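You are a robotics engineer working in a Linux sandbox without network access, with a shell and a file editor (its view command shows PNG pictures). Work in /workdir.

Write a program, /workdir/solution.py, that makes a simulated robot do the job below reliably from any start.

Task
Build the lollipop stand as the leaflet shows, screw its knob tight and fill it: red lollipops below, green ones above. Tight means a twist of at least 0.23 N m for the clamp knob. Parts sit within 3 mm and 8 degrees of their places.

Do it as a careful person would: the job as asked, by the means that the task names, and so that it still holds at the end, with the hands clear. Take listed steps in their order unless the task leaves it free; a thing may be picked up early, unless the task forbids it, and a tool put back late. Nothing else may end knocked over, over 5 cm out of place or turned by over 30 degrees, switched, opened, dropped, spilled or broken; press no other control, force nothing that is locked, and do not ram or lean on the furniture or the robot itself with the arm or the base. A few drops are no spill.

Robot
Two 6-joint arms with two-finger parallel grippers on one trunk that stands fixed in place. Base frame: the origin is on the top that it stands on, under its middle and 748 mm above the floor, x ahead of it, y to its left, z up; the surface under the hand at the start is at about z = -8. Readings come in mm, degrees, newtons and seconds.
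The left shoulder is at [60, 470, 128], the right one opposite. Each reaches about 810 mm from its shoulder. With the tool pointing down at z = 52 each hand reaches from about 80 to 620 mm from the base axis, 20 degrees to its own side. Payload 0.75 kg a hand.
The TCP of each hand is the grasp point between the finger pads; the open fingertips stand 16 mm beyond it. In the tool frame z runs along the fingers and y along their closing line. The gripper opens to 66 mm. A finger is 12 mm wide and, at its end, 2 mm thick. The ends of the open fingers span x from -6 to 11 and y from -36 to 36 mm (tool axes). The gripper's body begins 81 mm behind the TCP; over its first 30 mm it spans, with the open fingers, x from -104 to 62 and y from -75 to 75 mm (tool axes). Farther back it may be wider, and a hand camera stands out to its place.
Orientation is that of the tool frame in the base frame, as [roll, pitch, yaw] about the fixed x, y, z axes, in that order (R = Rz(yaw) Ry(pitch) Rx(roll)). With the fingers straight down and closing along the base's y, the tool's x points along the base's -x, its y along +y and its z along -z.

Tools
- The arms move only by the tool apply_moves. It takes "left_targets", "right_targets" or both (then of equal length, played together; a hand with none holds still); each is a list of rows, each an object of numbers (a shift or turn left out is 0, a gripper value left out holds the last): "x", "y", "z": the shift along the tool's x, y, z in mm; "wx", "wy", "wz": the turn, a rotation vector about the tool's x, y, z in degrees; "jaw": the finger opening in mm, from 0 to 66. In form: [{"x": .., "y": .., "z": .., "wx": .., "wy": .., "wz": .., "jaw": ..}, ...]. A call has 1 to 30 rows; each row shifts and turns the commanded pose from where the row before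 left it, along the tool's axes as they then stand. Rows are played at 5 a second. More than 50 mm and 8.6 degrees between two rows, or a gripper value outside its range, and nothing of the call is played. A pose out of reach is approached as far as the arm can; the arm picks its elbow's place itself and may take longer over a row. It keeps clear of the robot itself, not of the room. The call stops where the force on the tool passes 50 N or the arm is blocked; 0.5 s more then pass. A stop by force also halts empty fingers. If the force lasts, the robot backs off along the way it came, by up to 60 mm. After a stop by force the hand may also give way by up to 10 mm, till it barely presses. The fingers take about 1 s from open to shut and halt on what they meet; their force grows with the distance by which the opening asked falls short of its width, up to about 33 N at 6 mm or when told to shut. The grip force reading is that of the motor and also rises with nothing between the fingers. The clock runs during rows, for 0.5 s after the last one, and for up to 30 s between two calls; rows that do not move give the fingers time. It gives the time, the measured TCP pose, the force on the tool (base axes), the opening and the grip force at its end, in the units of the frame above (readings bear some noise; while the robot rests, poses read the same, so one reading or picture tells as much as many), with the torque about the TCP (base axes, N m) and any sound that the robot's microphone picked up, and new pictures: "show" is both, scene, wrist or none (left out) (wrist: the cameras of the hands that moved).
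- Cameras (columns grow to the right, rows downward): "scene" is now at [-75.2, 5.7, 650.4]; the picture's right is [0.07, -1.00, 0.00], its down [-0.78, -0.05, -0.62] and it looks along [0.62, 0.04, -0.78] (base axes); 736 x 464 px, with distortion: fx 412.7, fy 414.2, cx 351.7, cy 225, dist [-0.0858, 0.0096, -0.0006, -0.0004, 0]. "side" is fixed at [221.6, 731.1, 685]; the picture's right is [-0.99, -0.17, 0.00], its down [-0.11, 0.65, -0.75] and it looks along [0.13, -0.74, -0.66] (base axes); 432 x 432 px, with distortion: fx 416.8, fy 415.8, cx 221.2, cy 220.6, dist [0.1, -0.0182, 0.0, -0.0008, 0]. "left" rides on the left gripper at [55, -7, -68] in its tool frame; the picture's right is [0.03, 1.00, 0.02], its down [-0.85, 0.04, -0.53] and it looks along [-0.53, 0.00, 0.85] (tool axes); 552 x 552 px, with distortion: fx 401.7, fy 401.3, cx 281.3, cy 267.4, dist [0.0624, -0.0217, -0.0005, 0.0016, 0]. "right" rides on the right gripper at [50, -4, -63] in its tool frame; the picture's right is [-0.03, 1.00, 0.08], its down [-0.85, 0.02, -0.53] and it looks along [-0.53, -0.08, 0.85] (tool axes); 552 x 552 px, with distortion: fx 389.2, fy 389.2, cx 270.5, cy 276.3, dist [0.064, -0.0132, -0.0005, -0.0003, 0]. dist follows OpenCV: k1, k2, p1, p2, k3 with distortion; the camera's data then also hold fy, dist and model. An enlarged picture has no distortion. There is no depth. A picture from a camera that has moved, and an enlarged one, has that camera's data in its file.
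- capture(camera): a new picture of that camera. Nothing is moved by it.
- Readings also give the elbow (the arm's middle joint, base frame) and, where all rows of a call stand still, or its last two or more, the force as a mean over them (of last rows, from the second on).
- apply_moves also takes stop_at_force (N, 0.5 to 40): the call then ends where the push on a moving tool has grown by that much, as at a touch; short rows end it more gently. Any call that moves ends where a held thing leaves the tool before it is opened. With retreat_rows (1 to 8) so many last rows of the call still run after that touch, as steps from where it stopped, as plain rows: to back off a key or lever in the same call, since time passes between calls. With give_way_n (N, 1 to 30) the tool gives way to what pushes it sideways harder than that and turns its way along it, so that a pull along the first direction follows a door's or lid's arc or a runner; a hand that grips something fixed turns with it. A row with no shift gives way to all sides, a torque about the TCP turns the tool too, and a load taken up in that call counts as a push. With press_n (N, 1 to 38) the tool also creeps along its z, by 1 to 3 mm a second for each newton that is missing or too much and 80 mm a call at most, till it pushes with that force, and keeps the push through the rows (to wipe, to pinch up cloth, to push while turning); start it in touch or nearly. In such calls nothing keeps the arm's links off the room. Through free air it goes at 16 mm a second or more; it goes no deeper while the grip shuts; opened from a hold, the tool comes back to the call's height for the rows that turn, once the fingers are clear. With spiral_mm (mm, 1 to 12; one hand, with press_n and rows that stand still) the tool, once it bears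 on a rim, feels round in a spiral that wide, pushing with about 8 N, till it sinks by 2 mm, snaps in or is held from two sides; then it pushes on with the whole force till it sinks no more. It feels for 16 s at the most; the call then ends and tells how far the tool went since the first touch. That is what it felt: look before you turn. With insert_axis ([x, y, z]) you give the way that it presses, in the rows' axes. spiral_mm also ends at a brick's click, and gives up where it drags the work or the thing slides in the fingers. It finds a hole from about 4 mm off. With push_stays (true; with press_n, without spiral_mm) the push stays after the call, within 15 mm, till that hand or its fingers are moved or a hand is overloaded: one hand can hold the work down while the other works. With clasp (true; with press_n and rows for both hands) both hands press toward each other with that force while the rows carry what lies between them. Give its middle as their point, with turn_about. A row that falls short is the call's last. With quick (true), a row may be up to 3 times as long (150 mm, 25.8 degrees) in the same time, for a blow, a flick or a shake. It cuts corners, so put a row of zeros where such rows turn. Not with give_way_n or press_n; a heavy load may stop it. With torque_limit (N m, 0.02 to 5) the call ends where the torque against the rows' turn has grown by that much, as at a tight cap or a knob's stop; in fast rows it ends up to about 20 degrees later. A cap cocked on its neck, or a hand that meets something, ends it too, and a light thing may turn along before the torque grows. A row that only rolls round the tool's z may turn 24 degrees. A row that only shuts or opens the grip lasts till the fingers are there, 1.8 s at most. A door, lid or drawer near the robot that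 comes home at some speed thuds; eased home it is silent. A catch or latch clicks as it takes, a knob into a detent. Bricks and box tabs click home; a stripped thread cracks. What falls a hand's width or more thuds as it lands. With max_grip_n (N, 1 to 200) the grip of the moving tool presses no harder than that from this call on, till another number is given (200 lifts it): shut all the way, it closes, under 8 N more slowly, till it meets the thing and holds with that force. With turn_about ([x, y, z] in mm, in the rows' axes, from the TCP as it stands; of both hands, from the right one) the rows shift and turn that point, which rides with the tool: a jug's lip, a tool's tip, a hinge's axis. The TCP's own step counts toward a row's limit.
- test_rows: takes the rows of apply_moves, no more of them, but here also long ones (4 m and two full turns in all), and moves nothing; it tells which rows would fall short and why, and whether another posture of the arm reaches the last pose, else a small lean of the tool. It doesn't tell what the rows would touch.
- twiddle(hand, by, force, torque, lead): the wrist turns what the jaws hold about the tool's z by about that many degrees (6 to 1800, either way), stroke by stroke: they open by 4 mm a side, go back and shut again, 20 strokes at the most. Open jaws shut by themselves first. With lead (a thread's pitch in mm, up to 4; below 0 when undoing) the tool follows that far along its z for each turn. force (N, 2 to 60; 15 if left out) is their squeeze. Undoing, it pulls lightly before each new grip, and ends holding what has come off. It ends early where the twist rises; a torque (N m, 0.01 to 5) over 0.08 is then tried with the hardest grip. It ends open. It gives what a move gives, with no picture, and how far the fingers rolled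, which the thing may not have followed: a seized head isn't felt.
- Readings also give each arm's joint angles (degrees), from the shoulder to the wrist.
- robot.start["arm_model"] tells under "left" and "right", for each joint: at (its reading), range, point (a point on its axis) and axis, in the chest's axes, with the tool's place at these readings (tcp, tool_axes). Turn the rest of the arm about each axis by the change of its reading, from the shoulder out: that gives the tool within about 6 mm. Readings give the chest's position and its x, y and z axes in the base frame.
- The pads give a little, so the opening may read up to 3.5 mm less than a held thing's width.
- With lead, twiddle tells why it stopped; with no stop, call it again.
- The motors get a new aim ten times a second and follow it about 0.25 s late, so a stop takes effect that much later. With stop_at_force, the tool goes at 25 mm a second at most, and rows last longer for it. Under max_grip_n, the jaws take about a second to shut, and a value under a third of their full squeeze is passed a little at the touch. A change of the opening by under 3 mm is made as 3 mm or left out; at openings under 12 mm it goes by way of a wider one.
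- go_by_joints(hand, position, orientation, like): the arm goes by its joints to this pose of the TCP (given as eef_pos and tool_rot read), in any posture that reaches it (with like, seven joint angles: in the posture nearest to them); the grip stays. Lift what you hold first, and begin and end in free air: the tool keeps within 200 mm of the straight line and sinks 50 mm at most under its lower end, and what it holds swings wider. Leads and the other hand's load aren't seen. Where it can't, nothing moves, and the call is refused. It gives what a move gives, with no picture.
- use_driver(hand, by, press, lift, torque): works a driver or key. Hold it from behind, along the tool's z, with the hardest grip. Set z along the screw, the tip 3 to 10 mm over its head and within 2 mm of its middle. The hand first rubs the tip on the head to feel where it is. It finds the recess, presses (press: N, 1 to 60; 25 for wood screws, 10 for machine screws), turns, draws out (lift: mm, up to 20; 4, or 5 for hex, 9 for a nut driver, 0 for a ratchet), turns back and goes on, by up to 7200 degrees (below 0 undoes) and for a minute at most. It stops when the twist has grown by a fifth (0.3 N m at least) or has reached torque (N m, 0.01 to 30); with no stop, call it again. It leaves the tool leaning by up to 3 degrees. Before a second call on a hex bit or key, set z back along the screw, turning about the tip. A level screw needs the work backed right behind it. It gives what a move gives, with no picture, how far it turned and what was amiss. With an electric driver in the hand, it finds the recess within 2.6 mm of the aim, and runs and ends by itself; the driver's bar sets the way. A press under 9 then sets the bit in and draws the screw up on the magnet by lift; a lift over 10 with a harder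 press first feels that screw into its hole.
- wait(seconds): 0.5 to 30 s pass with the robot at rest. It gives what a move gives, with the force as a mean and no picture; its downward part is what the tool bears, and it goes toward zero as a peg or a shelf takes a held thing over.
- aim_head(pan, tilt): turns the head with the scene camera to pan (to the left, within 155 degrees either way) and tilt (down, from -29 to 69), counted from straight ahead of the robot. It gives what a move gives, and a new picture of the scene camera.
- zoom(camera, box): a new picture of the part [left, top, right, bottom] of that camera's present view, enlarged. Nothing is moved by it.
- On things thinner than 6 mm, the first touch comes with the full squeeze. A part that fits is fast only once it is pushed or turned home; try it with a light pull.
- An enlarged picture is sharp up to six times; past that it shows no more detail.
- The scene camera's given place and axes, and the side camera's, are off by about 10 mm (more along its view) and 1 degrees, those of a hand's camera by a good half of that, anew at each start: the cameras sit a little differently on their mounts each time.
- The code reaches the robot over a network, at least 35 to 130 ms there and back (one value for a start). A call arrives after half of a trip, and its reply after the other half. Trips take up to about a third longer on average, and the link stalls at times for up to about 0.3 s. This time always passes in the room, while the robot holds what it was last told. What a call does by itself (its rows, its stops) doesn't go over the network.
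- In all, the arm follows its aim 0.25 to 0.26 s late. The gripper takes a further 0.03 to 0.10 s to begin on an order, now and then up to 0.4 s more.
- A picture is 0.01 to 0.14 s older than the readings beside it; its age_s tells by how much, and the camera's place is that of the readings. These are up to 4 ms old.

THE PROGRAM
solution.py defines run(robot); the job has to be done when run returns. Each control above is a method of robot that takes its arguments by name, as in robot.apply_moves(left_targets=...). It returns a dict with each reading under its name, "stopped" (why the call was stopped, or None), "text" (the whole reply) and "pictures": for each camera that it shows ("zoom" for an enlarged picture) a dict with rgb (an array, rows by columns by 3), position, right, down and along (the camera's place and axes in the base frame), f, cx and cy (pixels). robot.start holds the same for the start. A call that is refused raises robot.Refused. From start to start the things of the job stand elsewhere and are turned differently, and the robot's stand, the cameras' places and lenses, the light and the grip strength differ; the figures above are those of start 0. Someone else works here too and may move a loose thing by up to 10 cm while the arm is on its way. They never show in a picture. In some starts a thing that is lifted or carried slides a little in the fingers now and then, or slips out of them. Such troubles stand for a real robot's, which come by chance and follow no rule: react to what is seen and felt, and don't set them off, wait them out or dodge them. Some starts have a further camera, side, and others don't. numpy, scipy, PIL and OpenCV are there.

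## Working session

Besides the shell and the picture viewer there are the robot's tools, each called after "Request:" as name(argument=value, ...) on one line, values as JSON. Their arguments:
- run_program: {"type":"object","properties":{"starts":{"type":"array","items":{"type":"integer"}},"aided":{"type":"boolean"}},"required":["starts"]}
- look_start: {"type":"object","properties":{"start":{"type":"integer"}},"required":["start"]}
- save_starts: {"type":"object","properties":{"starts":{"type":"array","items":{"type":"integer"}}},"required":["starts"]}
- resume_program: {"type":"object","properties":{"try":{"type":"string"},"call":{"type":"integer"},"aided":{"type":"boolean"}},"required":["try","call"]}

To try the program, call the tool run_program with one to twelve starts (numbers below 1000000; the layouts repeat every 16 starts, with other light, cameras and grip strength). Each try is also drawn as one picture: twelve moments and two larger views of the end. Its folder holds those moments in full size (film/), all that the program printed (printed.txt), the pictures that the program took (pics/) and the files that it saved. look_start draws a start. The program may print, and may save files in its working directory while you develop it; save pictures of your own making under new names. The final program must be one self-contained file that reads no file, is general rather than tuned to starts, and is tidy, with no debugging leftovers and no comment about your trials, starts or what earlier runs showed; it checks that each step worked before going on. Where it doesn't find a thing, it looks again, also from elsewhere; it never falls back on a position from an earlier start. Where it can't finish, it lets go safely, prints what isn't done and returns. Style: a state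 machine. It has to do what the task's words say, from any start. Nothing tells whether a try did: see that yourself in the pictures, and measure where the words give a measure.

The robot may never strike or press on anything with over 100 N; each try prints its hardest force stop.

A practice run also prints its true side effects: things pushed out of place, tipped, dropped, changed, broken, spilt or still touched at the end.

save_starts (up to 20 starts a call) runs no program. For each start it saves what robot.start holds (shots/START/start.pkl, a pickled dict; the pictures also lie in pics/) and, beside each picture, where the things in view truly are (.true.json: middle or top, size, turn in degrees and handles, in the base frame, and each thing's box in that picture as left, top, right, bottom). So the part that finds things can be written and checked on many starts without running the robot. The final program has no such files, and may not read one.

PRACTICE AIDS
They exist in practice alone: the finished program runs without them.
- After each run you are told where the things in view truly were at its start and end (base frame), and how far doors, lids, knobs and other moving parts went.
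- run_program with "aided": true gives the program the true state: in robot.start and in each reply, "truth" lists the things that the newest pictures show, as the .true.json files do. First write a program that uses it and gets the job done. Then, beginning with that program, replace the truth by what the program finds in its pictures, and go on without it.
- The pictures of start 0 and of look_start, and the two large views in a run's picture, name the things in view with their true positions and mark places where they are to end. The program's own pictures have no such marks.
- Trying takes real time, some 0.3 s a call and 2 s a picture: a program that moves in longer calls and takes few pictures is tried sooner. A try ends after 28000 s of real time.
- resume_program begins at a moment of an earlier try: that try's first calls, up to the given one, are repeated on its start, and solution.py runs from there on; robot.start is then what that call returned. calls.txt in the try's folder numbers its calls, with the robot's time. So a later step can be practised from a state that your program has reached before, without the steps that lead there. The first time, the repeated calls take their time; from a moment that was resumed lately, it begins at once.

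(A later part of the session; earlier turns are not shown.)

```bash
cd /workdir/dev && cat src/45_fit.py src/40_pictures.py src/20_shapes.py
```

```text
# -------------------------------------------------------------- fitting bodies to pictures

Edges = namedtuple("Edges", "points normals offsets worth pixel")


def edges_near(body, picture, reach, around):
    """For each visible point of the body's outline, the picture's best edges within reach."""
    solids = [solid for solid in body.solids if solid.colour]
    outlines = [solid.outline(body.inward(picture.eye)) for solid in solids]
    points, normals, outer = (np.concatenate(column) for column in zip(*outlines))
    colours = np.repeat([solid.colour for solid in solids], [len(part[0]) for part in outlines])
    points, normals = body.outward(points), normals @ body.pose[:3, :3].T
    keep = picture.shows(points, around) & ~Crowd([body]).hides(picture.eye, points)
    if keep.sum() < 10:
        return None
    points, normals, outer, colours = points[keep], normals[keep], outer[keep], colours[keep]
    pixel = max(norm(points.mean(0) - picture.eye) / picture.focal[0], 0.25)
    count = math.ceil(2 * reach / pixel) + 5
    offsets = np.arange(-count, count + 1) * pixel / 2
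    rgb = picture.colours(points[:, None] + offsets[:, None] * normals[:, None])
    change = np.log(rgb[:, 4:] + 15) - np.log(rgb[:, :-4] + 15)
    strength = norm(change, axis=2)
    peaks = (strength[:, 3:-3] > strength[:, 2:-4]) & (strength[:, 3:-3] >= strength[:, 4:-2])
    worth = peaks * (1 - np.exp(-(strength[:, 3:-3] / 0.16) ** 1.5))
    for colour in set(colours):
        rows = colours == colour
        if colour in ("hole", "black"):
            fitting = (change[rows, 3:-3].sum(2) > 0) | ~outer[rows, None]
        else:
            fitting = is_colour(rgb[rows, :-10], colour)
        worth[rows] *= np.where(fitting, 1, 0.2)
    best = np.argsort(-worth, axis=1)[:, :5]
    return Edges(points, normals, offsets[best + 5], np.take_along_axis(worth, best, 1),
                 np.full(len(points), pixel))


def fit(body, pictures, around, slide, swing, grow=0.0):
    """The body moved to where its outline lies on the pictures' edges, and the share that does.

    slide and swing are the expected errors along and about the base's axes, in mm and degrees;
    grow is that of the scale.  The crowd around may hide parts of the body."""
    spread = np.r_[slide * np.ones(3), swing * np.ones(3) * DEG, grow]
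    size = max(norm(solid.corners, axis=1).max() for solid in body.solids) * body.scale
    gone, share = np.zeros(7), 0.0
    for part in (1, 0.25):
        reach = min(2.2 * part * (spread[:3].max() + spread[3:].max() * size) + 1, 60)
        found = [edges_near(body, picture, reach, around) for picture in pictures]
        if not any(found):
            return body, 0.0
        points, normals, offsets, worth, pixel = map(np.concatenate, zip(*filter(None, found)))
        levers = points - body.place
        slopes = np.c_[normals, np.cross(levers, normals), (levers * normals).sum(1)]
        sharp = (0.45 + 0.6 * pixel)[:, None]

        def support(steps, blur):
            misses = offsets - (steps @ slopes.T)[..., None]
            return worth / (1 + (misses / (sharp + blur * reach / 6)) ** 2) ** 2

        def score(steps, blur):
            unlikely = (((steps + gone) / (spread + 1e-9)) ** 2).sum(-1)
            return support(steps, blur).max(-1).mean(-1) - 0.002 * unlikely

        step = best_step(score, spread, 6, 150) if part == 1 else np.zeros(7)
        for _ in range(6):
            weights = support(step, 0) / sharp ** 2 / 4
            scaled = slopes * spread
            stiffness = scaled.T @ (scaled * weights.sum(1, keepdims=True)) + np.eye(7)
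            pull = scaled.T @ (weights * offsets).sum(1) - gone / (spread + 1e-9)
            step = spread * np.linalg.solve(stiffness, pull)
        share = support(step, 0).max(-1).mean()
        gone = gone + step
        body = body.at(nudged(body.pose, step), 1 + step[6])
    return body, share


def best_fit(bodies, *arguments):
    return max((fit(body, *arguments) for body in bodies), key=lambda result: result[1])


def centred(pictures, body, around, slide, swing=0):
    """Those pictures that show the body, each with its camera shifted to see it just there."""
    kept = []
    for picture in pictures:
        found, share = fit(body, [picture], around, slide, swing)
        trace("  centred", found.place - body.place, share) if VERBOSE else 0  # DEV
        if share > 0.33:
            kept.append(copy.copy(picture))
            kept[-1].pose = shift(body.place - found.place) @ picture.pose
    return kept


def head_votes(colour, radius, places, picture, around=None, known=None):
    """For each place, how much the picture looks like a lollipop's head there, from -1 to 1.

    What the crowd around hides does not count, nor what is in line with the known heads."""
    sight = unit(places - picture.eye)[:, None]
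    across = unit(np.cross(sight, picture.pose[:3, 1]))
    turns = np.arange(0, 360, 30)[:, None] * DEG
    ring = radius * (across * np.cos(turns) + np.cross(sight, across) * np.sin(turns))
    points = places[:, None] + 0.72 * ring
    inner, outer = picture.colours(points), picture.colours(points + 0.56 * ring)
    contrast = np.tanh(norm(np.log((inner + 15) / (outer + 15)), axis=2) / 0.4)
    votes = np.where(is_colour(inner, colour), contrast, -1) * picture.covers(points)
    if around:
        points = (points - 0.7 * radius * sight).reshape(-1, 3)
        counts = picture.shows(points, around) & ~known.hides(picture.eye, 2 * points - picture.eye)
        votes *= counts.reshape(votes.shape)
    return votes.mean(1)


def crossed_heads(colour, scale, layers, pictures, things):
    """New heads among the things, at those places of the layers where two views agree on one."""
    hopes = [sum(np.maximum(head_votes(colour, HEAD * scale, layer, picture), -0.2)
                 for picture in pictures) for layer in layers]
    places = np.vstack(layers)[np.argsort(-np.concatenate(hopes))[:1200]]
    around, known = Crowd(things), [thing for thing in things if thing.kind == colour]
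    for _ in range(6):
        votes = np.array([head_votes(colour, HEAD * scale, places, picture, around, Crowd(known))
                          for picture in pictures])
        best = np.argmax(votes.sum(0) - places[:, 2] / 200)
        trace("  head", colour, places[best], votes[:, best]) if votes[:, best].sum() > 0.4 else 0  # DEV
        if votes[:, best].sum() < 0.85:
            return
        known.append(Body(colour + " head", shift(places[best]), scale))
        eyes = [picture.eye for picture, vote in zip(pictures, votes[:, best]) if vote > 0.3]
        if views_cross(eyes, places[best]) and has_room(known[-1], around, 0.6):
            yield known[-1]


def views_cross(eyes, place):
    return any(math.sin(angle(a - place, b - place)) > 0.55 for a, b in itertools.combinations(eyes, 2))


def has_room(body, around, size):
    """Whether the body, shrunk to that size, keeps out of the crowd."""
    return Crowd([body.at(body.pose, size)]).gap(around, 1) > 0.01


def stick_support(lollipop, picture, ways, around):
    """For each way from the head, how much the picture looks like a wrapper and a stick there."""
    stations = np.r_[16, 19, np.linspace(25, STICK - 2, 10), STICK + 4] * lollipop.scale
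    points = lollipop.place + ways[:, None] * stations[:, None]
    across = unit(np.cross(ways, lollipop.place - picture.eye))[:, None]
    middle, left, right = (picture.colours(points + side * across) for side in (0, -3.6, 3.6))
    contrast = np.log((middle + 15) / (left + 15)) * np.log((middle + 15) / (right + 15))
    support = np.tanh(np.sqrt(np.maximum(contrast.sum(2), 0)) / 0.2) * is_colour(middle, "white")
    support[:, :2] = is_colour(middle[:, :2], lollipop.kind)
    head = Crowd([Body(lollipop.kind + " head", lollipop.pose, lollipop.scale)])
    points = points.reshape(-1, 3)
    seen = picture.shows(points, around) & ~head.hides(picture.eye, 2 * points - picture.eye, 1)
    return ((support - 0.3) * seen.reshape(support.shape)) @ np.r_[1.5, 1.5, [1] * 10, -1]


def fit_lollipop(guesses, pictures, around, slide, ways):
    """A lollipop's pose from guesses at its head and the ways in which its stick may point."""
    kind, scale = guesses[0].kind, guesses[0].scale
    heads = [Body(kind + " head", guess.pose, scale) for guess in guesses]
    lollipop = Body(kind, best_fit(heads, pictures, around, slide, 0)[0].pose, scale)
    ways = ways(lollipop.place)
    support = sum(stick_support(lollipop, picture, ways, around) for picture in pictures)
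    trials = []
    for _ in range(3):
        way = ways[support.argmax()]
        trials.append(lollipop.at(pointing(lollipop.place, -way)))
        support[angle(ways, way) < 8 * DEG] = -math.inf
    lollipop, share = best_fit(trials, pictures, around, np.minimum(slide, 0.7), 2)
    return lollipop.at(pointing(lollipop.place, lollipop.axis)), share


@functools.cache
def all_ways(count=6000):
    """Unit vectors spread evenly over the sphere."""
    heights, turns = np.linspace(-1, 1, count), np.arange(count) * math.pi * (3 - math.sqrt(5))
    return np.c_[np.sqrt(1 - heights ** 2)[:, None] * np.c_[np.cos(turns), np.sin(turns)], heights]


# ---------------------------------------------------------------------------- pictures

# hue and its tolerance in degrees, least and most saturation
COLOURS = {"red": (-2, 22, 0.5, 1), "green": (120, 45, 0.42, 1), "blue": (215, 30, 0.45, 1),
           "yellow": (48, 15, 0.6, 1), "wood": (31, 18, 0.2, 0.7), "white": (0, 180, 0, 0.35),
           "metal": (0, 180, 0, 0.6)}


def is_colour(rgb, colour):
    """Which pixels of an image have the colour."""
    hue, tolerance, least, most = COLOURS[colour]
    hsv = cv2.cvtColor(rgb.astype(np.float32) + 3, cv2.COLOR_RGB2HSV)
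    return ((abs((hsv[..., 0] - hue + 180) % 360 - 180) <= tolerance)
            & (hsv[..., 1] >= least) & (hsv[..., 1] <= most))


class Picture:
    """An image with its camera's lens and pose."""

    def __init__(self, data, pose=None, screens=(), arm=None):
        self.rgb = cv2.GaussianBlur(np.ascontiguousarray(data["rgb"]), (0, 0), 0.7)
        self.size = np.array(self.rgb.shape[1::-1])
        self.focal = np.array([data["f"], data.get("fy", data["f"])])
        self.centre = np.array([data["cx"], data["cy"]]) - 0.5
        self.bend = np.array(data.get("dist", np.zeros(5)), float)
        self.screens = Crowd(screens)   # the robot's bodies as they stood in the view
        if pose is None:
            pose = shift(data["position"])
            axes = np.array([data["right"], data["down"], data["along"]]).T
            pose[:3, :3] = Rotation.from_matrix(axes).as_matrix()
        self.pose, self.arm = pose, arm

    @property
    def eye(self):
        return self.pose[:3, 3]

    def distorted(self, flat):
        x, y = flat[..., :1], flat[..., 1:]
        k1, k2, p1, p2, k3 = self.bend
        r = np.minimum(x * x + y * y, 3)
        return (flat * (1 + r * (k1 + r * (k2 + r * k3)) + 2 * (p1 * y + p2 * x))
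                + r * np.array([p2, p1]))

    def pixels(self, points, pose=None):
        local = put(inv(self.pose if pose is None else pose), points)
        flat = np.clip(local[..., :2] / np.maximum(local[..., 2:], 1e-3), -4, 4)
        return self.distorted(flat) * self.focal + self.centre

    def bearings(self, pixels):
        """Unit vectors through the pixels, in the camera's axes."""
        bent = (np.asarray(pixels, float) - self.centre) / self.focal
        flat = bent.copy()
        for _ in range(12):
            flat += bent - self.distorted(flat)
        return unit(np.concatenate([flat, np.ones_like(flat[..., :1])], -1))

    def on_level(self, bearings, height):
        """Where the bearings meet the level plane at that height."""
        rays = bearings @ self.pose[:3, :3].T
        return self.eye + rays * (height - self.eye[2]) / np.minimum(rays[..., 2:], -1e-3)

    def covers(self, points, border=2, pose=None):
        pixels = self.pixels(points, pose)
        return ((pixels >= border) & (pixels <= self.size - 1 - border)).all(-1)

    def shows(self, points, around):
        """Which of the points are in the picture, hidden neither by the robot nor by the crowd."""
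        return (self.covers(points) & ~self.screens.hides(self.eye, points, 2)
                & ~around.hides(self.eye, points))

    def colours(self, points):
        """The colours that show at a two-dimensional array of points."""
        return cv2.remap(self.rgb, self.pixels(points).astype(np.float32), None, cv2.INTER_LINEAR,
                         borderMode=cv2.BORDER_REPLICATE).astype(np.float32)


def find_heads(picture, colour, height, tolerance=0.25):
    """Bearings of the round patches that are as large as a lollipop's head at that height."""
    mask = is_colour(picture.rgb, colour).astype(np.uint8)
    found = []
    for contour in cv2.findContours(mask, cv2.RETR_EXTERNAL, cv2.CHAIN_APPROX_NONE)[0]:
        pixels = contour[:, 0]
        rim = picture.bearings(pixels[((pixels > 0) & (pixels < picture.size - 1)).all(1)])
        while len(rim) >= 14:
            circle = best_circle(picture, rim, height, tolerance)
            if circle is None:
                break
            middle, on_it = circle
            inside = picture.pixels(unit(rim[on_it] * 3 + middle), np.eye(4)).round().astype(int)
            inside = np.clip(inside, 0, picture.size - 1)
            if mask[inside[:, 1], inside[:, 0]].mean() > 0.7:
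                found.append(middle)
            rim = rim[~on_it]
    return found


def best_circle(picture, rim, height, tolerance):
    """The middle of the head-sized circle that most of the rim's bearings lie on, and which do."""
    pixel = rim[:, 2].mean() ** 1.5 / picture.focal[0]
    wanted = HEAD / norm(picture.on_level(unit(rim.mean(0)), height) - picture.eye)
    stride = min(len(rim) / 3, 1.6 * wanted / pixel)
    picks = RANDOM.uniform(0, len(rim), 150) + stride * RANDOM.uniform(0.6, 1.2, (3, 150)).cumsum(0)
    a, b, c = rim[picks.astype(int) % len(rim)]
    middles = unit(np.cross(b - a, c - a))
    middles *= np.sign(middles[:, 2:])
    radii = angle(middles, a)
    slack = max(0.7 * pixel, 0.06 * wanted)
    votes = abs(np.arccos(np.clip(middles @ rim.T, -1, 1)) - radii[:, None]) < slack
    votes[abs((radii + pixel / 2) / wanted - 1) > tolerance] = False
    on_it = votes[votes.sum(1).argmax()]
    for _ in range(3):
        if on_it.sum() < 12:
            return None
        middle = unit(np.linalg.lstsq(rim[on_it], np.ones(on_it.sum()), rcond=None)[0])
        radius = angle(rim[on_it], middle).mean()
        on_it = abs(angle(rim, middle) - radius) < 1.4 * slack
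    fits = abs((radius + pixel / 2) / wanted - 1) < tolerance
    return (middle, on_it) if fits and on_it.sum() * pixel > 2.7 * radius else None


# ------------------------------------------------------------------------------ shapes

HEAD = 12.0             # radius of a lollipop's head
STICK = 69.5            # from the middle of the head to the end of the stick
LYING = 81 * DEG        # how far a lollipop is tipped when it lies on the table
DISC = 4.3              # thickness of a tier's disc
HUB = 26.8              # height of a tier's hub, and of the knob
SOCKET = 25.5           # height of a socket's mouth over the tier's underside
COLLAR = 38.6           # height of the foot's collar, on which the large tier rests
SLEEVE = 40.6           # height of the sleeve
THREAD = 6.5            # how far the knob is screwed down
POST = 148.0            # height of the foot with its post and stud
SOCKETS = {"large tier": [63.4 * unit(x * X + y * Y) for x in (-1, 1) for y in (-1, 1)],
           "small tier": [35.4 * way for way in (X, Y, -X, -Y)]}
STACK = {"large tier": COLLAR, "sleeve": COLLAR + HUB, "small tier": COLLAR + HUB + SLEEVE,
         "knob": COLLAR + 2 * HUB + SLEEVE}
BEARERS = {"red": "large tier", "green": "small tier"}


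def hole(radius, height, sides, at=(0, 0)):
    """The dark mouth of a hole, which shows in pictures but takes up no room."""
    return lathe([(radius, height - 0.05), (radius, height + 0.05)], sides, "hole", at)


def tier_shape(kind, radius, colour):
    solids = [lathe([(radius, 0), (radius, DISC)], 48, colour),
              lathe([(15.1, DISC), (15.1, HUB)], 24, colour), hole(8.5, HUB, 4), hole(8.5, 0, 4)]
    for place in SOCKETS[kind]:
        solids += [lathe([(6.2, DISC), (6.2, SOCKET)], 14, colour, place),
                   hole(4.3, SOCKET, 10, place)]
    return solids


def lollipop_shape(colour):
    return [lathe([(4.7, 11.4), (10, 7), (HEAD, 0), (10.5, -6.2), (2.3, -15)], 14, colour),
            lathe([(2.3, -15), (5.4, -21)], 8, colour),
            lathe([(1.7, -STICK), (1.7, -21)], 10, "white")]


def head_shape(colour):
    arc = np.arange(12, 180, 26) * DEG
    return [lathe(1.02 * HEAD * np.c_[np.sin(arc), np.cos(arc)], 14, colour)]


def finger_shape(side):
    def section(z, xs, ys):
        return [(x, side * y, z) for x in xs for y in ys]
    knuckle = section(-25, (-23, 16), (2.5, 22))
    return [Solid(section(16, (-4.5, 6.5), (0, 2)) + knuckle, margin=0.8),
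            Solid(knuckle + section(-50, (-31, 26), (4, 29)) + section(-72, (-25, 20), (6, 29)),
                  margin=1.5)]


SHAPES = {
    "foot": [lathe([(61.5, 0), (61.5, 9.5), (12.8, 21.5)], 48, "red"),
             lathe([(12.8, 21.5), (12.8, COLLAR)], 20, "red"),
             lathe([(8.1, COLLAR), (8.1, 126), (4.6, 130.5)], 4, "metal"),
             lathe([(3.7, 130.5), (3.7, POST - 1)], 10, "metal")],
    "large tier": tier_shape("large tier", 75.0, "yellow"),
    "small tier": tier_shape("small tier", 45.0, "blue"),
    "sleeve": [lathe([(13.5, 0), (13.5, SLEEVE)], 24, "white"),
               hole(8.8, 0, 16), hole(8.8, SLEEVE, 16)],
    "knob": [lathe([(14.8, 0), (14.8, 21.7), (11.8, HUB)], 24, "black"), hole(4.2, 0, 10)],
    "red": lollipop_shape("red"),
    "green": lollipop_shape("green"),
    "red head": head_shape("red"),
    "green head": head_shape("green"),
    "holder": [box((-101, 101), (-21, 21), (0, 13), "wood")]
    + [lathe([(6.6, 13), (6.6, 35.7)], 12, "white", (x, 0)) for x in (-81, -27, 27, 81)],
    "leaflet": [prism([(0, 4.7), (2.5, 3), (152.5, 263), (150, 264.7)], 210, "white", 2),
                prism([(1, 0), (194, 0), (194, 3), (1, 3)], 210),
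                prism([(3, 0), (194, 0), (150, 255)], 130)],
    "table": [box((-300, 1000), (-900, 900), (-50, 0))],
    "headroom": [box((-300, 1000), (-900, 900), (0, 190)), box((450, 1000), (-900, 900), (0, 350))],
    "room": [lathe([(56, -10), (56, 20)], 16),
             prism([(-32, 0), (32, 0), (18, 70), (-46, 70)], 32, margin=5),
             prism([(-46, 70), (18, 70), (-88, 600), (-152, 600)], 32, margin=20),
             box((-200, -60), (-60, 60), (640, 760), margin=50),
             box((790, 900), (-900, 900), (0, 900)), box((-300, 900), (680, 900), (0, 900)),
             box((-300, 900), (-900, -680), (0, 900))],
    "mount": [box((-200, 108), (-115, 115), (-128, -108)),
              lathe([(75, -128), (75, -50), (55, 20)], 12, margin=25)],
    "upper arm": [box((-25, 25), (-50, 50), (0, 320), margin=10),
                  box((0, 85), (-50, 50), (275, 325), margin=10)],
    "forearm": [box((-28, 28), (-50, 50), (-25, 200), margin=10),
                lathe([(45, 200), (45, 320)], 8, margin=10)],
    "hand": [box((-35, 27), (-77, 77), (-100, -69), margin=3),
             box((-42, 35), (-35, 35), (-225, -100), margin=5),
             box((-118, -40), (-25, 38), (-140, -92), margin=4)],
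    "turning hand": [lathe([(28, 5), (62, 60), (62, 95)], 12), lathe([(85, 85), (128, 110), (128, 250)], 12)],
    "camera": [box((-14, 14), (-14, 14), (-28, 0), margin=3)],
    "left finger": finger_shape(1),
    "right finger": finger_shape(-1),
}
```

```bash
cd /workdir/dev && cat src/90_job.py; cat t32.py
```

```text
# ------------------------------------------------------------------------ state machine

ORDER = ["foot", *STACK, *["red"] * 4, *["green"] * 4]      # the leaflet's steps
ROUNDS = 16     # rounds of looking and trying that one step may take
SQUEEZE = 5     # N for a lollipop, which a hard grip spoils
STROKE = 300 * DEG      # by which the knob is turned with one grip
TIGHT = 0.23    # N m that the task asks for


def lower_end(thing):
    return thing.outward(-STICK * Z) if thing.kind in LOLLIPOPS else thing.place


def off_seat(thing, seat):
    """How far the thing's lower end is from where it belongs."""
    return lower_end(thing) - lower_end(thing.at(seated(seat)))


def is_home(thing, seat):
    miss, rest = off_seat(thing, seat), THREAD if thing.kind == "knob" else 0
    return norm(miss[:2]) < 4 and miss[2] < rest + 4 and angle(thing.axis, Z) < 9 * DEG


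def aligned(pose, seat, kind):
    """The thing's pose brought to the seat by the least turn."""
    goal = seated(seat)
    spin = turn_of(inv(goal) @ swung(pose, goal[:3, 2]))[2]
    if kind in SOCKETS:
        spin = round(spin / (90 * DEG)) * 90 * DEG
    return goal @ turn(Z * spin)


class Job:
    """Each state is a method that does its step, checks it and returns the next state."""

    def __init__(self, robot):
        self.robot, self.rig = robot, Rig(robot)
        self.survey = Survey(self.rig)
        self.calibrated = self.tight = False
        self.rounds = Counter()                 # for each step
        self.thing, self.seats = None, []       # what is being handled, and where it belongs
        self.take = self.leave = None           # the moves planned for it
        self.tries = 0                          # to mount it as it is held
        self.twists = []                        # as read while the knob turned freely
        self.twist = 0.0                        # what the knob has borne
        self.jammed = False                     # whether the knob has got stiff too high up

    def run(self):
        state = self.calibrate
        state = getattr(self, getattr(self, "resume", "calibrate"))  # DEV
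        while state:
            self.resume = state.__name__; trace("STATE", self.resume); snapshot(self); checkpoint(self)  # DEV
            try:
                state = state()
            except (Setback, self.robot.Refused) as trouble:
                print(f"Setback in {state.__name__}: {trouble}")
                trace("SETBACK", trouble)  # DEV
                state = self.recover if self.may_go_on() else self.give_up

    def missing(self):
        built = Counter(part.kind for part in self.survey.stand)
        return list((Counter(ORDER) - built).elements())

    def may_go_on(self):
        step = len(self.missing()), self.tight
        self.rounds[step] += 1
        return self.rounds[step] <= ROUNDS

    # The states.

    def calibrate(self):
        """Raises the arms, and finds out where they and the cameras truly are."""
        rig = self.rig
        for arm in rig.arms:
            arm.anchor()
            raised = np.r_[arm.joints[0], PARKED[1:5], arm.joints[5]]
            arm.follow([arm.joints, raised], FAST)
            arm.follow([raised, PARKED], FAST)
        rig.things = [Body("headroom", np.eye(4))]
        calibration = Calibration(rig)
        calibration.find_marks()
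        for arm in rig.arms:
            calibration.tour(arm)
        calibration.solve()
        rig.things = []
        self.survey.find_leaflet(calibration.album)
        self.calibrated = True
        return self.look

    def look(self):
        """Brings the model of the table up to date."""
        self.rig.park()
        self.survey.update()
        return self.choose if self.may_go_on() else self.give_up

    def choose(self):
        """Picks the thing for the next step."""
        survey = self.survey
        if self.leave and self.arm.load:
            return self.replan
        if survey.built("knob") and not self.tight:
            return self.steady
        if not self.missing():
            return self.finish
        self.thing = min(survey.loose(self.missing()[0]), default=None,
                         key=lambda thing: survey.visits(thing) + len(survey.burdens(thing)))
        return self.inspect if self.thing else self.search

    def search(self):
        """Looks from elsewhere for a thing that the head does not see."""
        kind = self.missing()[0]
        if not self.survey.search(kind):
            raise Setback(f"no {kind} is to be found")
        return self.choose

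    def inspect(self):
        """Takes a close look at the chosen thing."""
        self.thing = self.survey.inspect(self.thing)
        if self.thing is None:
            return self.look
        if self.thing.kind == "foot":
            self.survey.stand.append(self.thing)
            return self.choose
        return self.plan

    def plan(self):
        """Plans the thing's moves, or turns to another one that must first get out of its way."""
        survey, thing = self.survey, self.thing
        self.seats = free_seats(thing.kind, survey.stand) if thing.kind == self.missing()[0] else []
        in_the_way = [other for other in survey.burdens(thing) if survey.visits(other) < 2]
        if not in_the_way:
            if plan := Planner(self.rig, thing, self.seats).plan():
                self.take, self.leave = plan
                return self.pick
            in_the_way = [other for other in survey.near(Crowd([thing]), [*STACK, *LOLLIPOPS], 30)
                          if other is not thing and survey.visits(other) < 2]
        if not in_the_way:
            raise Setback(f"no hand can take the {thing.kind} where it lies")
        self.thing = min(in_the_way, key=survey.visits)
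        return self.inspect

    def pick(self):
        """Takes the thing and lifts it."""
        thing, take, arm = self.thing, self.take, self.take.grasp.arm
        arm.hold = self.close_on(thing, take)
        arm.load, self.tries = thing, 0
        self.survey.forget(thing)
        gripped = arm.tool
        for step in take.site.way:
            arm.slide(shift(step) @ gripped)
        return self.aim if self.leave.site.seat else self.lay

    def replan(self):
        """Finds a new way to mount what is held or, failing that, to lay it down."""
        self.rig.travel(self.rig.other(self.arm), PARKED)
        planner = Planner(self.rig, self.thing, self.seats)
        grasp = self.leave.grasp._replace(hold=self.arm.hold)
        self.tries += 1
        leave = (self.tries < 4 and planner.mount(grasp)) or planner.lay(grasp)
        if leave is None:
            raise Setback(f"there is no place to lay the {self.thing.kind} down")
        self.leave = leave
        return self.aim if leave.site.seat else self.lay

    def lay(self):
        """Lays the load on the table."""
        leave, arm = self.leave, self.arm
        tool = leave.site.pose @ inv(arm.hold)
        self.rig.travel(arm, arm.reach(shift(leave.site.way[-1]) @ leave.tool))
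        arm.settle(shift(10 * Z) @ tool)
        arm.slide(tool, GENTLE)
        self.let_go()
        return self.look

    def aim(self):
        """Holds the load over its seat, and measures from two sides how it sits in the fingers."""
        rig, arm, leave = self.rig, self.arm, self.leave
        rig.travel(arm, arm.reach(shift(leave.site.way[-1]) @ leave.tool))
        arm.hold = inv(arm.tool) @ self.measured(arm.carried()[0]).pose
        as_planned = norm(turn_of(self.seated_tool() @ inv(leave.tool))) < 7 * DEG
        return self.insert if as_planned else self.replan

    def insert(self):
        """Lowers the load to its seat, and checks that it is there before it is let go."""
        arm, seat = self.arm, self.leave.site.seat
        for _ in range(3):
            arm.arrive(shift((seat.depth + 5) * Z) @ self.seated_tool(), Z, 0.7)
            held = arm.carried()[0]
            pictures = self.survey.on_stand(self.glance(), held)
            found, share = fit(held, pictures, self.survey.around(), 0.7, 0.5)
            trace("glance", found.place - held.place, turn_of(found.pose @ inv(held.pose)) / DEG, share, "off", off_seat(found, seat))  # DEV
            if share < 0.35:
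                return self.again("has slid in the fingers")
            arm.hold = inv(arm.tool) @ found.pose
            if norm(off_seat(found, seat)[:2]) < 0.8:
                break
        tool = self.seated_tool()
        rest = THREAD * self.thing.scale if self.thing.kind == "knob" else 0
        for height in np.linspace(seat.depth, rest - 2, math.ceil(seat.depth / 10) + 1)[1:]:
            goal = shift(height * Z) @ tool
            arm.slide(goal, GENTLE)
            trace("down", height, arm.tool[:3, 3] - goal[:3, 3], turn_of(arm.tool @ inv(tool)) / DEG, arm.reply[arm.side + "_force"], arm.opening)  # DEV
            if not self.work_in(goal, 3.5 + max(rest - height, 0)):
                break
        found = self.measured(arm.carried()[0])
        arm.hold = inv(arm.tool) @ found.pose
        trace("seated", off_seat(found, seat), found.axis)  # DEV
        return self.release if is_home(found, seat) else self.again("did not go home")

    def release(self):
        """Lets go of the load at its seat."""
        self.let_go()
        return self.verify

    def verify(self):
        """Checks that the thing stays in its seat with the hand off it."""
        thing, seat = self.thing, self.leave.site.seat
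        thing.pose = self.measured(thing).pose
        trace("mounted", thing.kind, off_seat(thing, seat), thing.axis)  # DEV
        if not is_home(thing, seat):
            site = Site(thing.pose, [(seat.depth + HOVER - off_seat(thing, seat)[2]) * Z])
            _, plan, _ = Planner(self.rig, thing, self.seats).options(site)
            if plan is None or not self.may_go_on():
                raise Setback(f"the {thing.kind} does not sit in its place")
            self.take, self.leave = plan
            return self.pick
        if thing.kind in STACK:
            thing.pose = aligned(thing.pose, seat, thing.kind)
        self.survey.stand.append(thing)
        return self.look

    def steady(self):
        """Holds the stand by a socket, so that it cannot turn along with the knob."""
        tier, knob = (self.survey.built(kind)[0] for kind in ("large tier", "knob"))
        ghosts = [Body("turning hand", knob.pose), *self.arm.bodies(self.over_knob(0))[4:]]
        move = Planner(self.rig, tier, more=ghosts).steadying(self.rig.other(self.arm))
        if move is None:
            raise Setback("the free hand cannot hold the stand")
        self.close_on(tier, move)
        self.twists = []
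        return self.unscrew if self.jammed else self.screw

    def unscrew(self):
        """Turns a jammed knob back by one stroke."""
        self.grip_knob(STROKE / 2)
        for _ in range(20):
            self.arm.roll(-STROKE / 20)
        self.jammed = False
        return self.screw

    def screw(self):
        """Turns the knob by one stroke, or till the twist rises."""
        arm = self.arm
        self.grip_knob(-STROKE / 2)
        while arm.joints[5] < STROKE / 2:
            arm.roll(STROKE / 20)
            self.twists.append(arm.twist)
            if arm.twist > min(np.median(self.twists), 0.1) + 0.15:
                trace("stiff", np.array(self.twists[-20:]))  # DEV
                return self.tighten
        trace("stroke", np.array(self.twists[-20:]), arm.tool[:3, 3], arm.reply[arm.side + "_force"], self.rig.other(arm).tool[:3, 3])  # DEV
        if len(self.twists) > 12 * 20:
            raise Setback("the knob turns without getting tight")
        return self.screw

    def tighten(self):
        """Turns the knob on in small steps, till the twist stays well over what is asked."""
        arm, twists = self.arm, [0, 0, 0]
        friction = np.clip(np.median(self.twists), 0, 0.1)
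        self.grip_knob(-STROKE / 4)
        while len(twists) < 30 and min(twists[-3:]) < 1.6 * TIGHT and twists[-1] < 2.5 * TIGHT:
            arm.roll((3 if twists[-1] < 1.6 * TIGHT else 1) * DEG)
            twists.append(arm.twist - friction)
            self.rig.other(arm).note(arm.reply); trace("twist", twists[-1], arm.joints[5] / DEG, arm.tool[:3, 3], arm.reply[arm.side + "_force"], self.rig.other(arm).tool[:3, 3], arm.reply[self.rig.other(arm).side + "_force"])  # DEV
        arm.roll(-4 * DEG)
        self.twist = max(map(min, zip(twists, twists[1:], twists[2:])))
        return self.check_knob if self.twist > 1.2 * TIGHT else self.screw

    def check_knob(self):
        """Lets go of the stand, and checks that the knob has come down on the small tier."""
        self.open_up(self.arm)
        self.open_up(self.rig.other(self.arm))
        knob = self.survey.built("knob")[0]
        gap = off_seat(self.measured(knob), self.leave.site.seat)[2]
        trace("knob gap", gap, self.twist, len(self.twists))  # DEV
        self.jammed = gap > 3
        if self.jammed:
            raise Setback("the knob is stiff before it is down")
        print(f"The knob is tight with a twist of {self.twist:.2f} N m.")
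        self.tight = True
        return self.look

    def recover(self):
        """After a setback: finds out whether the load is still held, and frees the hands."""
        if not self.calibrated:
            return self.calibrate
        if self.leave and self.arm.load and not self.arm.holds(self.leave.grasp.width):
            print(f"The {self.thing.kind} has slipped out of the fingers.")
            seat, lost = self.leave.site.seat, self.arm.carried()[0]
            if seat and norm(off_seat(lost, seat)[:2]) < 5:
                self.arm.hold = inv(self.arm.tool) @ aligned(lost.pose, seat, lost.kind)
                return self.release
            self.arm.load = None
        self.free_hands()
        return self.look

    def finish(self):
        """The job is done, and the arms are parked."""
        print("The stand is built, tight and filled.")

    def give_up(self):
        """Lays down what is held, draws the hands back and tells what is not done."""
        self.seats = []
        for _ in range(4):
            try:
                self.free_hands()
                if self.leave and self.arm.load:
                    self.replan()
                    self.lay()
                self.rig.park()
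                break
            except (Setback, self.robot.Refused) as trouble:
                print(f"Setback in clearing the hands: {trouble}")
        print("Not done:", ", ".join(self.missing() + ["tightening the knob"] * (not self.tight)))

    # What the states share.

    @property
    def arm(self):
        return self.leave.grasp.arm

    def close_on(self, thing, move):
        """Grips the thing if it is still there.  Gives its pose in the tool frame."""
        rig, (arm, hold, width) = self.rig, move.grasp
        rig.tried.append(move.tool)
        rig.travel(rig.other(arm), PARKED)
        arm.grip(move.opening)
        rig.travel(arm, arm.reach(move.tool @ shift(-BACK * Z)))
        picture = rig.picture(arm)
        found, share = fit(thing.at(move.site.pose), [picture], self.survey.around(thing),
                           (1.5, 1.5, 0), 0)
        trace("pre-grasp", found.place - thing.place, share)  # DEV
        show("pregrasp", [picture], [found])  # DEV
        if share < 0.3:
            raise Setback(f"the {thing.kind} is no longer where it was")
        arm.arrive(found.pose @ inv(hold), -move.tool[:3, 2], 1.0)
        arm.grip(0, max_grip_n=SQUEEZE if thing.kind in LOLLIPOPS else 200)
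        trace("grip", arm.opening, width, arm.reply[arm.side + "_finger_force"])  # DEV
        if not arm.holds(width):
            arm.grip(move.opening)
            raise Setback(f"the fingers did not close on the {thing.kind}")
        miss = (inv(arm.tool) @ found.pose @ inv(hold))[:3, 3]
        return shift(miss * (1, 0, 1)) @ hold

    def over_knob(self, height, roll=0.0):
        """The joint angles with which the hand is that far over its grip on the knob."""
        knob = self.survey.built("knob")[0]
        joints = self.arm.solve(knob.pose @ shift((24 + height) * Z) @ turn(Y * math.pi))
        if joints is None:
            raise Setback("the knob is out of reach")
        return np.r_[joints[:5], roll]

    def grip_knob(self, roll):
        """Takes a new grip on the knob, and bears down on it lightly."""
        rig, arm = self.rig, self.arm
        self.open_up(arm)
        arm.grip(self.leave.opening)
        rig.travel(arm, self.over_knob(35, roll))
        picture = rig.picture(arm)
        if not self.survey.fit_stand([picture], [self.survey.stand[0].pose], 2):
            raise Setback("the stand is no longer where it was")
        show("screw", [picture], self.survey.stand)  # DEV
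        arm.arrive(arm.tool_at(self.over_knob(0, roll)), Z, 1.0)
        arm.grip(0, max_grip_n=200)
        if not arm.holds(self.leave.grasp.width):
            raise Setback("the fingers did not close on the knob")
        arm.slide(shift(-4 * Z) @ arm.tool, GENTLE)

    def seated_tool(self):
        """The tool's pose that brings the load to its seat, as it is held now."""
        hold = self.arm.hold
        return aligned(self.leave.tool @ hold, self.leave.site.seat, self.thing.kind) @ inv(hold)

    def scene(self):
        """The middle and the radius of a ball round the stand and a load over it."""
        foot = self.survey.stand[0]
        return foot.outward(105 * Z), 125 * foot.scale

    def glance(self):
        """Pictures of the stand by the head and by the free hand, from where that is."""
        return [self.rig.close_up(*self.scene(), arm) for arm in (None, self.rig.other(self.arm))]

    def measured(self, thing):
        """The thing at its seat or over it, fitted from two sides against the stand."""
        survey, arm, leave, seat = self.survey, self.arm, self.leave, self.leave.site.seat
        mouth = lower_end(thing.at(seated(seat))) + (seat.depth + 2) * Z
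        points = np.vstack([np.linspace(mouth, mouth + 36 * Z, 14),
                            mouth + 12 * np.array([X, Y, -X, -Y]), landmarks(seat.bearer, 6)])
        ghosts = arm.bodies(arm.reach(leave.tool))[2:]
        ghosts += arm.bodies(arm.reach(leave.tool @ shift(-BACK * Z)))[2:]
        pictures = survey.views(self.rig.other(arm), thing, points, self.glance(), self.scene(),
                                (12, 45), ghosts)
        pictures = survey.on_stand(pictures, thing)
        found, share = survey.refit(thing, pictures)
        trace("measured", found.place - thing.place, turn_of(found.pose @ inv(thing.pose)) / DEG if thing.kind not in LOLLIPOPS else found.axis, len(pictures), share)  # DEV
        show("measured", pictures, [found, *survey.stand])  # DEV
        if share < 0.33:
            survey.forget(thing)
            raise Setback(f"the {thing.kind} is not to be seen at its seat")
        return found

    def work_in(self, goal, lag):
        """Where the load has stuck on its way down, stirs it lightly.  Tells whether it went."""
        arm = self.arm
        for radius in (1.5, 2.5):
            if arm.tool[2, 3] - goal[2, 3] < lag:
                break
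            twist = 3 * radius * DEG if self.thing.kind in SOCKETS else 0
            load = goal @ arm.hold
            poses = [nudged(load, np.r_[radius * math.cos(phase), radius * math.sin(phase), 0,
                                        0, 0, twist * math.sin(phase)]) @ inv(arm.hold)
                     for phase in np.arange(0, 361, 45) * DEG]
            path = [arm.reach(pose, -3 * DEG) for pose in (goal, *poses, goal)]
            arm.follow([joints for joints in path if joints is not None], GENTLE)
            trace("stirred", radius, arm.tool[:3, 3] - goal[:3, 3])  # DEV
        return arm.tool[2, 3] - goal[2, 3] < lag

    def again(self, why):
        """Lifts the load off its seat for another try."""
        print(f"The {self.thing.kind} {why}.")
        seat = self.leave.site.seat
        rise = seat.depth + HOVER - off_seat(self.arm.carried()[0], seat)[2]
        self.arm.slide(shift(rise * Z) @ self.arm.tool)
        return self.replan

    def let_go(self):
        arm = self.arm
        arm.load.pose = arm.carried()[0].pose
        self.rig.things.append(arm.load)
        arm.load = None
        arm.grip(self.leave.opening)
        self.rig.withdraw(arm)

    def open_up(self, arm):
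        """Frees a hand that holds on to something or is near things."""
        if not arm.load and arm.reply[arm.side + "_finger_force"] > 3:
            arm.grip(arm.opening + 12)
        self.rig.withdraw(arm)

    def free_hands(self):
        for arm in sorted(self.rig.arms, key=lambda arm: -arm.tool[2, 3]):
            self.open_up(arm)


def run(robot):
    robot = Recorder(robot)  # DEV
    Job(robot).run()
"""offline: inspections again from the recorded pictures"""
import sys,lib,glob,re,time
from lib import *
def again(f,n,hi):
    R=lib.Recorder(None,f,n); job=lib.restore(f,n); rig=job.rig; P=[]
    for a in rig.arms: a.nominal=shift([60, 470 if a.side == 'left' else -470, 127.9])
    for m in range(n+1,hi+1):
        nm,k,r=lib.load_call(f,m)
        if 'left_eef_pos' in r:
            for a in rig.arms: a.note(r)
        if nm=='zoom': P.append(rig.developed(r['pictures']['zoom'],{'left':rig.arms[0],'right':rig.arms[1]}.get(k['camera'])))
    s=job.survey; s.__dict__.setdefault('inspected',[]); rig.__dict__.setdefault('tried',[])
    rig.travel=lambda *a:None; rig.close_up=lambda *a:P[0]; s.views=lambda *a:P
    return job
if __name__=='__main__':
  for folder in sys.argv[1:]:
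    folder,*only=folder.split(','); f='/workdir/runs/'+folder; S=[(int(a),b) for a,b in re.findall(r'\[(\d+) [^\n]*STATE (\w+)',open(f+'/trace.txt').read())]
    for (n,st),(hi,_) in zip(S,S[1:]):
        if st=='inspect' and hi>n and (not only or str(n) in only):
            job=again(f,n,hi); t=time.time(); print('---',n,job.thing.kind,job.thing.place); nxt=job.inspect(); t1=time.time()
            try:
                if nxt==job.plan: print(job.plan().__name__)
            except Setback as e: print(e)
            print('%.1f %.1f'%(t1-t,time.time()-t1))
```

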